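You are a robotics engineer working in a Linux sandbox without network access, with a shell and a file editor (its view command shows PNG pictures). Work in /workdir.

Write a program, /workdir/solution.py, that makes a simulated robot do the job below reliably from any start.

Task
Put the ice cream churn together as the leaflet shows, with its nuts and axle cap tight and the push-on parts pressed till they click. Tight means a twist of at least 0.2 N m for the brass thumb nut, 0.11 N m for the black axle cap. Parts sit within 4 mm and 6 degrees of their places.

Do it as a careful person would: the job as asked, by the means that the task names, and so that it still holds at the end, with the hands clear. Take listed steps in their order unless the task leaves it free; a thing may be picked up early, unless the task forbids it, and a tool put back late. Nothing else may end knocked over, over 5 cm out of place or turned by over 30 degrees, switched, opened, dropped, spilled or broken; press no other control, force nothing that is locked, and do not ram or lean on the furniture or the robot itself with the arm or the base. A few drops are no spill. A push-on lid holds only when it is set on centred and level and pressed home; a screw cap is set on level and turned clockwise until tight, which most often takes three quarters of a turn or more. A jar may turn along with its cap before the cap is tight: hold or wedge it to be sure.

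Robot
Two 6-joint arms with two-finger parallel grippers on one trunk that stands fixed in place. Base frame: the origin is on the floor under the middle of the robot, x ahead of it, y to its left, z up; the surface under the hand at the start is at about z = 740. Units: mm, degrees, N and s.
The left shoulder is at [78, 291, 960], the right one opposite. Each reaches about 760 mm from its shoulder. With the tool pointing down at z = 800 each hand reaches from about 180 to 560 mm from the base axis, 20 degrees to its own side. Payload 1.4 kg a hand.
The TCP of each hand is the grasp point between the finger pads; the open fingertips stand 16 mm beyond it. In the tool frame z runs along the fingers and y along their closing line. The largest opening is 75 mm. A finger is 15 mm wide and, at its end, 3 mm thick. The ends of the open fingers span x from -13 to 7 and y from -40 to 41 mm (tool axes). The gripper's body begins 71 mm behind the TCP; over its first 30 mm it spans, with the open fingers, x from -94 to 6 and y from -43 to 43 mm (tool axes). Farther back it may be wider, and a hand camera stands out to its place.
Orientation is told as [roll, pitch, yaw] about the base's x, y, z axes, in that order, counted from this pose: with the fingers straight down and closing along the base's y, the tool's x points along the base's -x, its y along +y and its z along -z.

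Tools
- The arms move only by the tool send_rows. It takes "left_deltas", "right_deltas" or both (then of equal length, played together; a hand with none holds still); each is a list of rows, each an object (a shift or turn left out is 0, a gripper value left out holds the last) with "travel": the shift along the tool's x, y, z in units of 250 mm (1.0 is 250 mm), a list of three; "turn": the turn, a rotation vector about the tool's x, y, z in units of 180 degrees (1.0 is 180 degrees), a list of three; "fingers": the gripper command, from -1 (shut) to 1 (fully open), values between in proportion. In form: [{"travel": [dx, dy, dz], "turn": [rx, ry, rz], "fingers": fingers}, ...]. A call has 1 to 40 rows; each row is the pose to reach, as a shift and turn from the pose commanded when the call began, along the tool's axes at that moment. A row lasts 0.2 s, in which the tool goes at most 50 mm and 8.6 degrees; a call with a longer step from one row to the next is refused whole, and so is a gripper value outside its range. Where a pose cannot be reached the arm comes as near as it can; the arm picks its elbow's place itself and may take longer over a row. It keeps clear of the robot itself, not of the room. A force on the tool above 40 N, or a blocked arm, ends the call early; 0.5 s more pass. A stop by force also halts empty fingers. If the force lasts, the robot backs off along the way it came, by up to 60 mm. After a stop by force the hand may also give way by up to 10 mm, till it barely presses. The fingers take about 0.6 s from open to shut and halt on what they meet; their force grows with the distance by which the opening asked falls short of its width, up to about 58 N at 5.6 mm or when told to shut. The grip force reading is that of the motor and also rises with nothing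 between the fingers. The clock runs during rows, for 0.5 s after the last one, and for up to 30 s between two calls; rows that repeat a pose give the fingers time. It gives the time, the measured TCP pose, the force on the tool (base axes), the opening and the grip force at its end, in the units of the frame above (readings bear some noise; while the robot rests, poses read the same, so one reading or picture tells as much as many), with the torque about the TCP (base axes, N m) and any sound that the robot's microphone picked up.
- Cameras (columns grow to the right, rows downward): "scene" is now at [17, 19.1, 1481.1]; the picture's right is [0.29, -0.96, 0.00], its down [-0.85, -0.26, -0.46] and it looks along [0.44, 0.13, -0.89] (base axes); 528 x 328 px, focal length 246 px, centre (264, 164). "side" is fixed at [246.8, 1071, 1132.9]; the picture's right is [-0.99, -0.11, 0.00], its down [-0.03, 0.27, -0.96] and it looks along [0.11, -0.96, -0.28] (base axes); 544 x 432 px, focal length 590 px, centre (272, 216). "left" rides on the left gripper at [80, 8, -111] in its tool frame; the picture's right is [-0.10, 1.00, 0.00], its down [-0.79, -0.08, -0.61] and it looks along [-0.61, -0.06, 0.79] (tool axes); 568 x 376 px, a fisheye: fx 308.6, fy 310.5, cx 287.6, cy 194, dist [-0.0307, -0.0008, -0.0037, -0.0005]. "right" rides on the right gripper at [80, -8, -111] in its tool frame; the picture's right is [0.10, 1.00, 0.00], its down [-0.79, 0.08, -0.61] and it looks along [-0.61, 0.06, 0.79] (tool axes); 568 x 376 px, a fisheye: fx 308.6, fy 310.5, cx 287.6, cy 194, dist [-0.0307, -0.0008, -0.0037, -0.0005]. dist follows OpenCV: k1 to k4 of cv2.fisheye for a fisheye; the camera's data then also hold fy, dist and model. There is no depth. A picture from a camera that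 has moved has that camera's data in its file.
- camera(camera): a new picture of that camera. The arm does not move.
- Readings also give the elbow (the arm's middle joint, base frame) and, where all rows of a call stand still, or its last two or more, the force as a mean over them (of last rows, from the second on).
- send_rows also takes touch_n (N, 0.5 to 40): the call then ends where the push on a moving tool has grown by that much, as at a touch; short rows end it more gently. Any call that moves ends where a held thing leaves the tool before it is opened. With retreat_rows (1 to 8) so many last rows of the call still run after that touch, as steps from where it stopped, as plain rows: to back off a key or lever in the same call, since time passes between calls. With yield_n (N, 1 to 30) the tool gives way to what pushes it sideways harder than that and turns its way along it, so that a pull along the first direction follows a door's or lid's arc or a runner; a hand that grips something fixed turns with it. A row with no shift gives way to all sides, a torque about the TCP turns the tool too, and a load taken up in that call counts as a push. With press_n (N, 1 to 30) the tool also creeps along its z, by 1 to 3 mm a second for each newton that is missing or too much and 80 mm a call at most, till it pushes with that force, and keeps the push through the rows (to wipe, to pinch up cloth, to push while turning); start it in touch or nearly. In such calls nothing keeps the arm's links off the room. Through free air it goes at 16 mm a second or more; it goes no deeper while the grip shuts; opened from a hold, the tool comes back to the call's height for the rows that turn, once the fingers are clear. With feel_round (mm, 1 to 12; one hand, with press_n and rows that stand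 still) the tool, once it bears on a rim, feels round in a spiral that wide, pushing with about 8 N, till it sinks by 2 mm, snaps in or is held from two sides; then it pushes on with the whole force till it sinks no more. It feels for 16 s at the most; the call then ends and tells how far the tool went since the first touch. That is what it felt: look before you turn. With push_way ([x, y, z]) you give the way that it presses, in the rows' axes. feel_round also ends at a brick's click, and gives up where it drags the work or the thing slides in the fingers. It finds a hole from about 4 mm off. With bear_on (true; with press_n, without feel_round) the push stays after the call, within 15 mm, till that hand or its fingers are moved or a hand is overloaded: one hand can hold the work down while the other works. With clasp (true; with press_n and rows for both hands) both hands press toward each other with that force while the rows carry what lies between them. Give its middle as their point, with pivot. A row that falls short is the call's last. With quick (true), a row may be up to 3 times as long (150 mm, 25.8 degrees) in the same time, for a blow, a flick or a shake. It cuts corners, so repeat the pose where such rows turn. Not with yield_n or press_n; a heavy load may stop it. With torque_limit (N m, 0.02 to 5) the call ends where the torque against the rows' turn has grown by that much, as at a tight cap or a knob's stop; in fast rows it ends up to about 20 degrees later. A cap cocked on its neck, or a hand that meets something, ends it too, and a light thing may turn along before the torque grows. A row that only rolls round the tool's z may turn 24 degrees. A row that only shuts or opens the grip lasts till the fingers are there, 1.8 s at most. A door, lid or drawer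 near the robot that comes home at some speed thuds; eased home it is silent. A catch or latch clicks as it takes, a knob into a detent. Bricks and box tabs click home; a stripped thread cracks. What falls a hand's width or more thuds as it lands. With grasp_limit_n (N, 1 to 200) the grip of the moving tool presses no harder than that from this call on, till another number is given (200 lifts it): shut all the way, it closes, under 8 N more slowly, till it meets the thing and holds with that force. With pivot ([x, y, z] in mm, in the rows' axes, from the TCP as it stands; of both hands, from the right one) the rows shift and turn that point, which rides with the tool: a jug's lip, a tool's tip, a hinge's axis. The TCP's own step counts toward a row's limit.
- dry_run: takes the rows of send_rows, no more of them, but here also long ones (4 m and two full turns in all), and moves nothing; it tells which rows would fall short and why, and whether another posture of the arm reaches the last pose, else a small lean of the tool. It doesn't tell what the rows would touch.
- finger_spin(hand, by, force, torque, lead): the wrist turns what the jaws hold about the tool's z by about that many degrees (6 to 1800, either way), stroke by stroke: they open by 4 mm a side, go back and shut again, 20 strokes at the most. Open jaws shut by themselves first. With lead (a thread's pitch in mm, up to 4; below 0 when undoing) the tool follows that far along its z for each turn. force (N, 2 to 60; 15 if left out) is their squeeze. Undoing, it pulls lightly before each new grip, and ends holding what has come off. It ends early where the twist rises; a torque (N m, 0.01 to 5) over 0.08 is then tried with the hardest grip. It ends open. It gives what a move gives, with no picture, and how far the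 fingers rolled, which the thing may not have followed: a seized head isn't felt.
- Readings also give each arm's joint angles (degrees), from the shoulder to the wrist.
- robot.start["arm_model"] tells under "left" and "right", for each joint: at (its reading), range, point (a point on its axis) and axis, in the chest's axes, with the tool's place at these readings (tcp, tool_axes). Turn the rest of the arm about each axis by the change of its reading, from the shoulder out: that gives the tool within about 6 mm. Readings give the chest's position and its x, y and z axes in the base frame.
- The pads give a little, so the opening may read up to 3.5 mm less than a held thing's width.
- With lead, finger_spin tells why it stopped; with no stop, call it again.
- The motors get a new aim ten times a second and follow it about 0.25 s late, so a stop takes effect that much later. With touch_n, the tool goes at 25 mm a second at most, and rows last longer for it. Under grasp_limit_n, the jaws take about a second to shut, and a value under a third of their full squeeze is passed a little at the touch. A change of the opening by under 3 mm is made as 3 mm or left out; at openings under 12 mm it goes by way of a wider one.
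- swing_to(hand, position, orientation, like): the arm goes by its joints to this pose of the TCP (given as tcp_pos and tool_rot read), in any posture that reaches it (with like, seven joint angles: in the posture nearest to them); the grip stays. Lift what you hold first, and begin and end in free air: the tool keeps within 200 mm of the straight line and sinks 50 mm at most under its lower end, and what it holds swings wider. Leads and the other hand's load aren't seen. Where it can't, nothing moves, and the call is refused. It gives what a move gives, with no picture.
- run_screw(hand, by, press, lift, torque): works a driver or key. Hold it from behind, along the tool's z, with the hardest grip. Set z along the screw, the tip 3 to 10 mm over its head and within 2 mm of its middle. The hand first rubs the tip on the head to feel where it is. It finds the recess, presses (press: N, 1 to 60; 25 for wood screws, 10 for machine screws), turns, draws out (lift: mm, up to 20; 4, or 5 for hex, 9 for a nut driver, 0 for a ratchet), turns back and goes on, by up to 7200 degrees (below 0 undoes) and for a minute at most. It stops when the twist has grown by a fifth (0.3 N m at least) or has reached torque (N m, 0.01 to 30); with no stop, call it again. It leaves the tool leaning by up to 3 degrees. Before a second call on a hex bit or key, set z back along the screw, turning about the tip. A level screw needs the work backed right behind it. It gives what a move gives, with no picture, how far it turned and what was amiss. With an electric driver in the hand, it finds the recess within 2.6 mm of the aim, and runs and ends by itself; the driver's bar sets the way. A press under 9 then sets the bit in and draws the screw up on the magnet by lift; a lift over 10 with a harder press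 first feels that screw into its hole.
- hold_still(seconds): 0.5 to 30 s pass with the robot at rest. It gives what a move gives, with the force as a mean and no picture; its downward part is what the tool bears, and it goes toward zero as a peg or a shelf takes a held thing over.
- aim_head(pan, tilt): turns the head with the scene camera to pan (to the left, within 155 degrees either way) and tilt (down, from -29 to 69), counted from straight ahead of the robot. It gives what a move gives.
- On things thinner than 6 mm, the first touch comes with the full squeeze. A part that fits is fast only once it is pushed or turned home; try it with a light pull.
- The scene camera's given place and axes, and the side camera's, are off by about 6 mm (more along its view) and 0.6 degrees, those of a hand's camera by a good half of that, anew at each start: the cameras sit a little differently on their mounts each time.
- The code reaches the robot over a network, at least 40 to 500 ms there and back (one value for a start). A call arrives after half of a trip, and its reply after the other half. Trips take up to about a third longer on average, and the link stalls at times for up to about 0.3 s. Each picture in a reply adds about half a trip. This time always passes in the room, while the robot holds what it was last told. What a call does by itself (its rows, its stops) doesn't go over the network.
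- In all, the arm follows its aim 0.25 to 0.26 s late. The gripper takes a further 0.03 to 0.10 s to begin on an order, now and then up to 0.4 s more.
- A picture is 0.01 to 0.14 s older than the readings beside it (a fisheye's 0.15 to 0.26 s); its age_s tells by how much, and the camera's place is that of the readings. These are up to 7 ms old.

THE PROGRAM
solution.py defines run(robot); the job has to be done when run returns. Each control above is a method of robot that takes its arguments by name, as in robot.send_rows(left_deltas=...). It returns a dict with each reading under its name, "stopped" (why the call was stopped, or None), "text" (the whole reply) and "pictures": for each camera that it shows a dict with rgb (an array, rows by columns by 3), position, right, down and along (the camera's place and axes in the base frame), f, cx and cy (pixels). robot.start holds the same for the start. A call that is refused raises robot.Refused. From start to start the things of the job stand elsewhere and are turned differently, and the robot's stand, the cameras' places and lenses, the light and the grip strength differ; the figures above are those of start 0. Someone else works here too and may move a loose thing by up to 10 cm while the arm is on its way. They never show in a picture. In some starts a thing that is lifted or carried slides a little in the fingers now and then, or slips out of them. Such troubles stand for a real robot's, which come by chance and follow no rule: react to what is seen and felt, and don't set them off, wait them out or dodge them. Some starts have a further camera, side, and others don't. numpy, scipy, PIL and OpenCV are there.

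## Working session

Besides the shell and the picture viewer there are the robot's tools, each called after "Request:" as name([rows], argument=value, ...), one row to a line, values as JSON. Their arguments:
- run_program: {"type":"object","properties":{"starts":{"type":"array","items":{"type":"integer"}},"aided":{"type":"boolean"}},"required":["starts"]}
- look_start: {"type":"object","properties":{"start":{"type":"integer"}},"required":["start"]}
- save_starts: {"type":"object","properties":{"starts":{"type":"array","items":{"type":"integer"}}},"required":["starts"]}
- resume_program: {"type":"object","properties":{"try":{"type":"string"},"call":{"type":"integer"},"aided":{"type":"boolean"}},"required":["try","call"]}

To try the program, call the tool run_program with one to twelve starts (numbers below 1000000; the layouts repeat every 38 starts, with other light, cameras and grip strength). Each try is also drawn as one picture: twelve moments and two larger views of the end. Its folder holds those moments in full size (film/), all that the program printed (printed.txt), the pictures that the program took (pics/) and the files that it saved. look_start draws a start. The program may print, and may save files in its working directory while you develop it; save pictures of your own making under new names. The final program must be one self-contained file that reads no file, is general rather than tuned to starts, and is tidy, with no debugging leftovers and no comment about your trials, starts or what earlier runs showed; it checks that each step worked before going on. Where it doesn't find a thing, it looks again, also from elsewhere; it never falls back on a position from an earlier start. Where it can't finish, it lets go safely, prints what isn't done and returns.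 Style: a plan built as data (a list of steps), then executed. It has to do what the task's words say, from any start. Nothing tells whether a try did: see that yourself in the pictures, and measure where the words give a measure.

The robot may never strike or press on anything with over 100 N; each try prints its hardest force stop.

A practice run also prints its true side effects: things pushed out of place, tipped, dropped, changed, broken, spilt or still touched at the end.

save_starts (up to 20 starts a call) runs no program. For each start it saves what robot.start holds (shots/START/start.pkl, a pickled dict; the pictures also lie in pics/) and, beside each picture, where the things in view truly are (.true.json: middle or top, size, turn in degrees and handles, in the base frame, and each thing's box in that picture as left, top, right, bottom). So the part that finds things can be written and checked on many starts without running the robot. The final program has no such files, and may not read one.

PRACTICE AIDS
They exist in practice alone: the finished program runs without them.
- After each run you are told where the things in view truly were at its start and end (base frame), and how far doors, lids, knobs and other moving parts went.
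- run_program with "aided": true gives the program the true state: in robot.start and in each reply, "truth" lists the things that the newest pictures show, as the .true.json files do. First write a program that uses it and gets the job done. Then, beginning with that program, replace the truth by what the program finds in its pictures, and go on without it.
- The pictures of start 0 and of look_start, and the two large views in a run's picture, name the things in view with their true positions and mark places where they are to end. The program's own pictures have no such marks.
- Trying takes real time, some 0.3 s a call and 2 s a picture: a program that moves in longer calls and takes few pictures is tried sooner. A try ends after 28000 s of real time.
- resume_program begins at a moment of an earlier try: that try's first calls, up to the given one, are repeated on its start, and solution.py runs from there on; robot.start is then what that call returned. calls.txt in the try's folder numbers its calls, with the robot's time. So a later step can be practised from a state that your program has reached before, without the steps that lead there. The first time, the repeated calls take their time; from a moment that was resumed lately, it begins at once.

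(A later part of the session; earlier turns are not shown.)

```bash
cd /workdir && sed -n 1,40p solution.py && echo ...... && sed -n 2130,2364p solution.py; grep -n -i "start [0-9]\|trial\|earlier run\|debug\|TODO" solution.py; python3 -m pyflakes solution.py 2>&1 | head
```

```text
"""Puts the ice cream churn together.

The hands' cameras look the table over, which finds the parts and calibrates the arms. Then each step of
PLAN (near the end of this file) is carried out: the part is measured from close by, picked up, measured
in the fingers, felt onto its seat, pressed till it clicks or screwed till it is tight, and checked.
"""

import contextlib
import itertools
from dataclasses import dataclass
from functools import cache, cached_property

import cv2
import numpy as np
from scipy.spatial.transform import Rotation


# ---------------------------------------------------------------- poses
# Lengths are in mm and angles in degrees. A pose is a 4 x 4 matrix; all
# helpers also take stacks of them.

X, Y, UP = np.eye(3)
TABLE, BOARD = 740.0, 748.0
WALL = -590.0  # The y beyond which a wall may stand.


def turn(vector):
    """Rotation matrix of a rotation vector."""
    vector = np.asarray(vector, float)
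    flat = Rotation.from_rotvec(np.radians(vector.reshape(-1, 3))).as_matrix()
    return flat.reshape(vector.shape[:-1] + (3, 3))


def turn_vector(matrix):
    flat = Rotation.from_matrix(matrix.reshape(-1, 3, 3)).as_rotvec(degrees=True)
    return flat.reshape(matrix.shape[:-1])


def pose(position=(0, 0, 0), rotation=np.eye(3)):
    position = np.asarray(position, float)
......

    def load(self, last):
        """The last twists that were felt, beyond the friction of the wrist."""
        return np.array(self.twists[-last:]) - min(np.median(self.twists), 0.08)

    def turn(self, way, press, speed):
        arm = self.arm
        arm.glide(way[1:] + arm.lag(np.sign(np.diff(way, axis=0))) + arm.effort(origin(self.seat), -press * UP), speed)
        self.twists.append(arm.reply[arm.name + "_moment"][2])
        self.part.turned += 3 * (len(way) - 1)

    def grip(self, force):
        self.arm.shut(force)
        if not self.hold.met(self.arm.opening):
            self.part.mounted = self.part.turned > 0
            raise Trouble(f"the fingers missed the {self.part.kind}")

    def stroke(self):
        """Grips and turns once. Tells whether the part is tight."""
        way = self.arm.joints(self.part.pose @ self.tools)
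        done = int(np.clip((self.left - 45) / 3, 0, len(way) - 1)) if self.load(1)[0] < 0.1 else 0
        if done:
            self.grip(20)
            self.turn(way[:done + 1], 3, 2 if self.part.turned else 1)
        if done < len(way) - 1:
            self.grip(self.hold.force)
        while done < len(way) - 1:
            loaded = self.load(4).max() > 0.08
            ahead = done + (1 if loaded else 3)
            self.turn(way[done:ahead + 1], 7 if loaded else 3, 1)
            if done and self.load(2).min() > self.step.torque + 0.08:
                return True
            done = ahead
        return False

    def check_start(self, view):
        """Makes sure that the part sits on its peg and doesn't lie on top, where the fingers would knock it off."""
        part = self.part
        match = edge_score([view], part.kind, at(*grid(range(-2, 3), range(-2, 3))) @ part.pose).max()
        if match < 0.08 or part.kind == "cap" and (match < 0.12 or pallor(part, view) > 0.4):
            part.mounted = False
            part.hints += list(self.step.gates[-1].place(self.room) @ rz(ROUND[::3]) @ at(5))
            raise Trouble(f"the {part.kind} is not on its peg")

    def run(self):
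        room, arm, part = self.room, self.arm, self.part
        room.make_way(arm)
        arm.open(self.hold.width + 14)
        room.go(arm, arm.joints(self.seat @ at(z=30) @ self.tools[0]), rest=3)
        for count in range(round((max(self.left, 0) + 1100) / (3 * len(self.tools)))):
            part.pose = self.seat @ at(z=max(self.left, 0) / 360 * self.step.pitch)
            if count % 5 == 0:
                view = align(room, arm, self.step)
                if not part.turned and part.misses < 3:
                    self.check_start(view)
                arm.slide(part.pose @ self.tools[0], 0.2)
                arm.settle(part.pose @ self.tools[0], PAD, 1, tries=2)
            if self.stroke():
                return release(room, arm)
            arm.relax()
            arm.open(self.hold.width + 14)
            arm.lead(arm.joints(part.pose @ self.tools[::6][::-1]), 2, rest=2)
        raise Trouble(f"the {part.kind} does not get tight")


def check_seat(room, part, step):
    """Looks the churn over and makes sure that the part sits where it should, unless it was felt to."""
    seat = origin(step.seats(room)[0])
    for start in origin(part.pose), seat:
        part.pose = level(pose(start, part.pose[:3, :3]), seat[2])
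        inspect_churn(room, room.busy_arm)
        off = norm(origin(part.pose) - origin(step.seats(room)[0]))
        if step.click or step.torque or off < 3.8 and part.match > GOOD_MATCH:
            return
    part.mounted = False
    raise Trouble(f"the {part.kind} is not on its seat")


def swing_crank(arm, foot, hub):
    """Leads the crank by its grip, whose foot is at this point of the tool frame, till it points along the hub's x.
    The wrist gives before the gears do, so the aim runs ahead, but never so far as to tip the pail."""
    start, turned = arm.tool, 0
    out = apply(inv(hub) @ start, foot)
    for _ in range(60):
        swung = heading(apply(inv(hub) @ arm.tool, foot))
        turned -= np.clip(0.7 * swung, -4, 4)
        if abs(swung) < 0.8 or abs(heading(out) + turned - swung) > 16:
            break
        arm.lead(arm.joints(pose(rotate(hub, rotate(rz(turned), out) - out)) @ start), 0.1)


def straighten_crank(room, grip):
    """Turns the crank back the way the leaflet shows it, since it swings while the cap and the grip go on."""
    def hub():
        return room.mounted("crank").step.seats(room)[0]

    def swung():
        return heading(origin(inv(hub()) @ grip.pose))

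    if abs(swung()) < 2:
        return
    end = hub() @ rz(-swung()) @ inv(hub()) @ grip.pose @ rz(swung())
    grasp = plan_grasp(room, grip, grip.pose, end[None], 20, room.arms)
    if arm := grasp.arm:
        room.make_way(arm)
        take_hold(room, grip, grasp, [])
        foot = origin(inv(arm.tool) @ grip.pose) * [1, 0, 1]
        swing_crank(arm, foot, hub())
        grip.pose = pose(apply(arm.tool, foot))
        room.mounted("crank").pose = hub() @ rz(swung())
        release(room, arm)
        inspect_churn(room, arm)
    if abs(swung()) > 2:
        raise Trouble("the crank stands askew")


# ---------------------------------------------------------------- the plan

@dataclass(frozen=True)
class Gate:
    """The top of a peg or a hole, at `x` and `z` on a mounted part. A part that comes within `play`
    of its middle slides on by `travel`. Where its yaw counts too, that acts on this `lever`."""
    on: str
    x: float
    z: float
    play: float
    travel: float
    lever: float = 0

    @property
    def swings(self):
        return self.on in SPINNING and self.x != 0

    def place(self, room):
        return level(room.mounted(self.on).pose @ at(self.x, 0, self.z))


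@dataclass(frozen=True)
class Step:
    """A part comes from `rise` above its seat, passes the gates and sits `depth` below the last one.
    There it may stand `loose` and need centring, have to `click`, or have to be screwed down a thread
    of this `pitch` to a `torque` (N m)."""
    part: str
    gates: list
    depth: float
    rise: float
    yaws: tuple = ROUND
    loose: bool = False
    click: bool = False
    pitch: float = 0
    torque: float = 0

    def seats(self, room):
        return self.gates[-1].place(room) @ at(z=-self.depth) @ rz(self.yaws)


PLAN = [
    Step("can", [Gate("pail", 0, 18, 2, 8)], depth=8, rise=112, loose=True),
    Step("dasher", [Gate("can", 0, 100, 1.5, 96)], depth=96, rise=108, loose=True),
    Step("lid", [Gate("dasher", 0, 138.6, 1, 42), Gate("can", 0, 100, 1.5, 6)], depth=6, rise=60),
    Step("bridge", [Gate("pail", 0, 150, 1, 20, lever=90)], depth=20, rise=34, yaws=ACROSS),
    Step("nut", [Gate("pail", 90, 150, 0.9, 4.5)], depth=12, rise=25, pitch=1.25, torque=0.2),
    Step("nut", [Gate("pail", -90, 150, 0.9, 4.5)], depth=12, rise=25, pitch=1.25, torque=0.2),
    Step("small gear", [Gate("dasher", 0, 138.6, 0.9, 7)], depth=10.6, rise=23, click=True),
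    Step("large gear", [Gate("bridge", 36, 49.6, 0.9, 37)], depth=37.6, rise=50),
    Step("cover", [Gate("bridge", 22, 12, 1.2, 3, lever=40)], depth=4, rise=52, yaws=(0,), click=True),
    Step("crank", [Gate("bridge", 36, 40, 0.9, 9)], depth=12, rise=33, yaws=(-90, -100, -80), click=True),
    Step("cap", [Gate("bridge", 36, 49.6, 0.9, 4.6)], depth=8.6, rise=21, pitch=1, torque=0.11),
    Step("grip", [Gate("crank", 60, 24, 0.9, 11)], depth=14, rise=26, click=True),
]
ATTEMPTS = 6


def free_hands(room):
    """After a trouble: lifts each hand that was at work, and sets aside what it still holds."""
    for arm in room.arms:
        if part := arm.held:
            arm.relax(rest=10)
        if part and not part.mounted and arm.opening > 1:
            if not part.hold.met(arm.opening):
                part.pose = pose(rotate(inv(arm.tool), -SLIP * UP)) @ part.expected
            lift(room, arm)
            set_aside(room, arm)
        elif norm(arm.q - Arm.PARKED) > 5:
            release(room, arm)
            if part and not part.mounted:
                part.pose = at(*part.middle[:2]) @ resting(part.kind, UPRIGHT)


def recover(room):
    free_hands(room)
    inspect_churn(room, room.busy_arm)


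def carry_out(room, step, part):
    if not part.mounted:
        if part.misses < ATTEMPTS / 2:
            draw_near(room)
        fetch(room, part, step)
        Fitting(room, part.holder, step).run()
    if step.torque:
        Screwing(room, part, step).run()
    check_seat(room, part, step)
    if step.gates[-1].swings:
        straighten_crank(room, part)


def persist(room, step):
    """Carries a step out, recovering from troubles and trying again."""
    part = next(thing for thing in room.things if thing.kind == step.part and not thing.mounted)
    while part.misses < ATTEMPTS:
        try:
            if part.misses:
                recover(room)
            return carry_out(room, step, part)
        except MISHAPS as trouble:
            print(f"{step.part}: {trouble}")
            part.misses += 1
    raise Trouble(f"the {step.part} could not be fitted")


def run(robot):
    room, left = Room(robot), list(PLAN)
    try:
        survey(room)
        while left:
            persist(room, left[0])
            left.pop(0)
        print("The churn is put together.")
    except MISHAPS as trouble:
        print(f"Stopped: {trouble}. Not done: {', '.join(step.part for step in left)}.")
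        with contextlib.suppress(*MISHAPS):
            free_hands(room)
    with contextlib.suppress(*MISHAPS):
        room.make_way()
python3.13: No module named pyflakes
```

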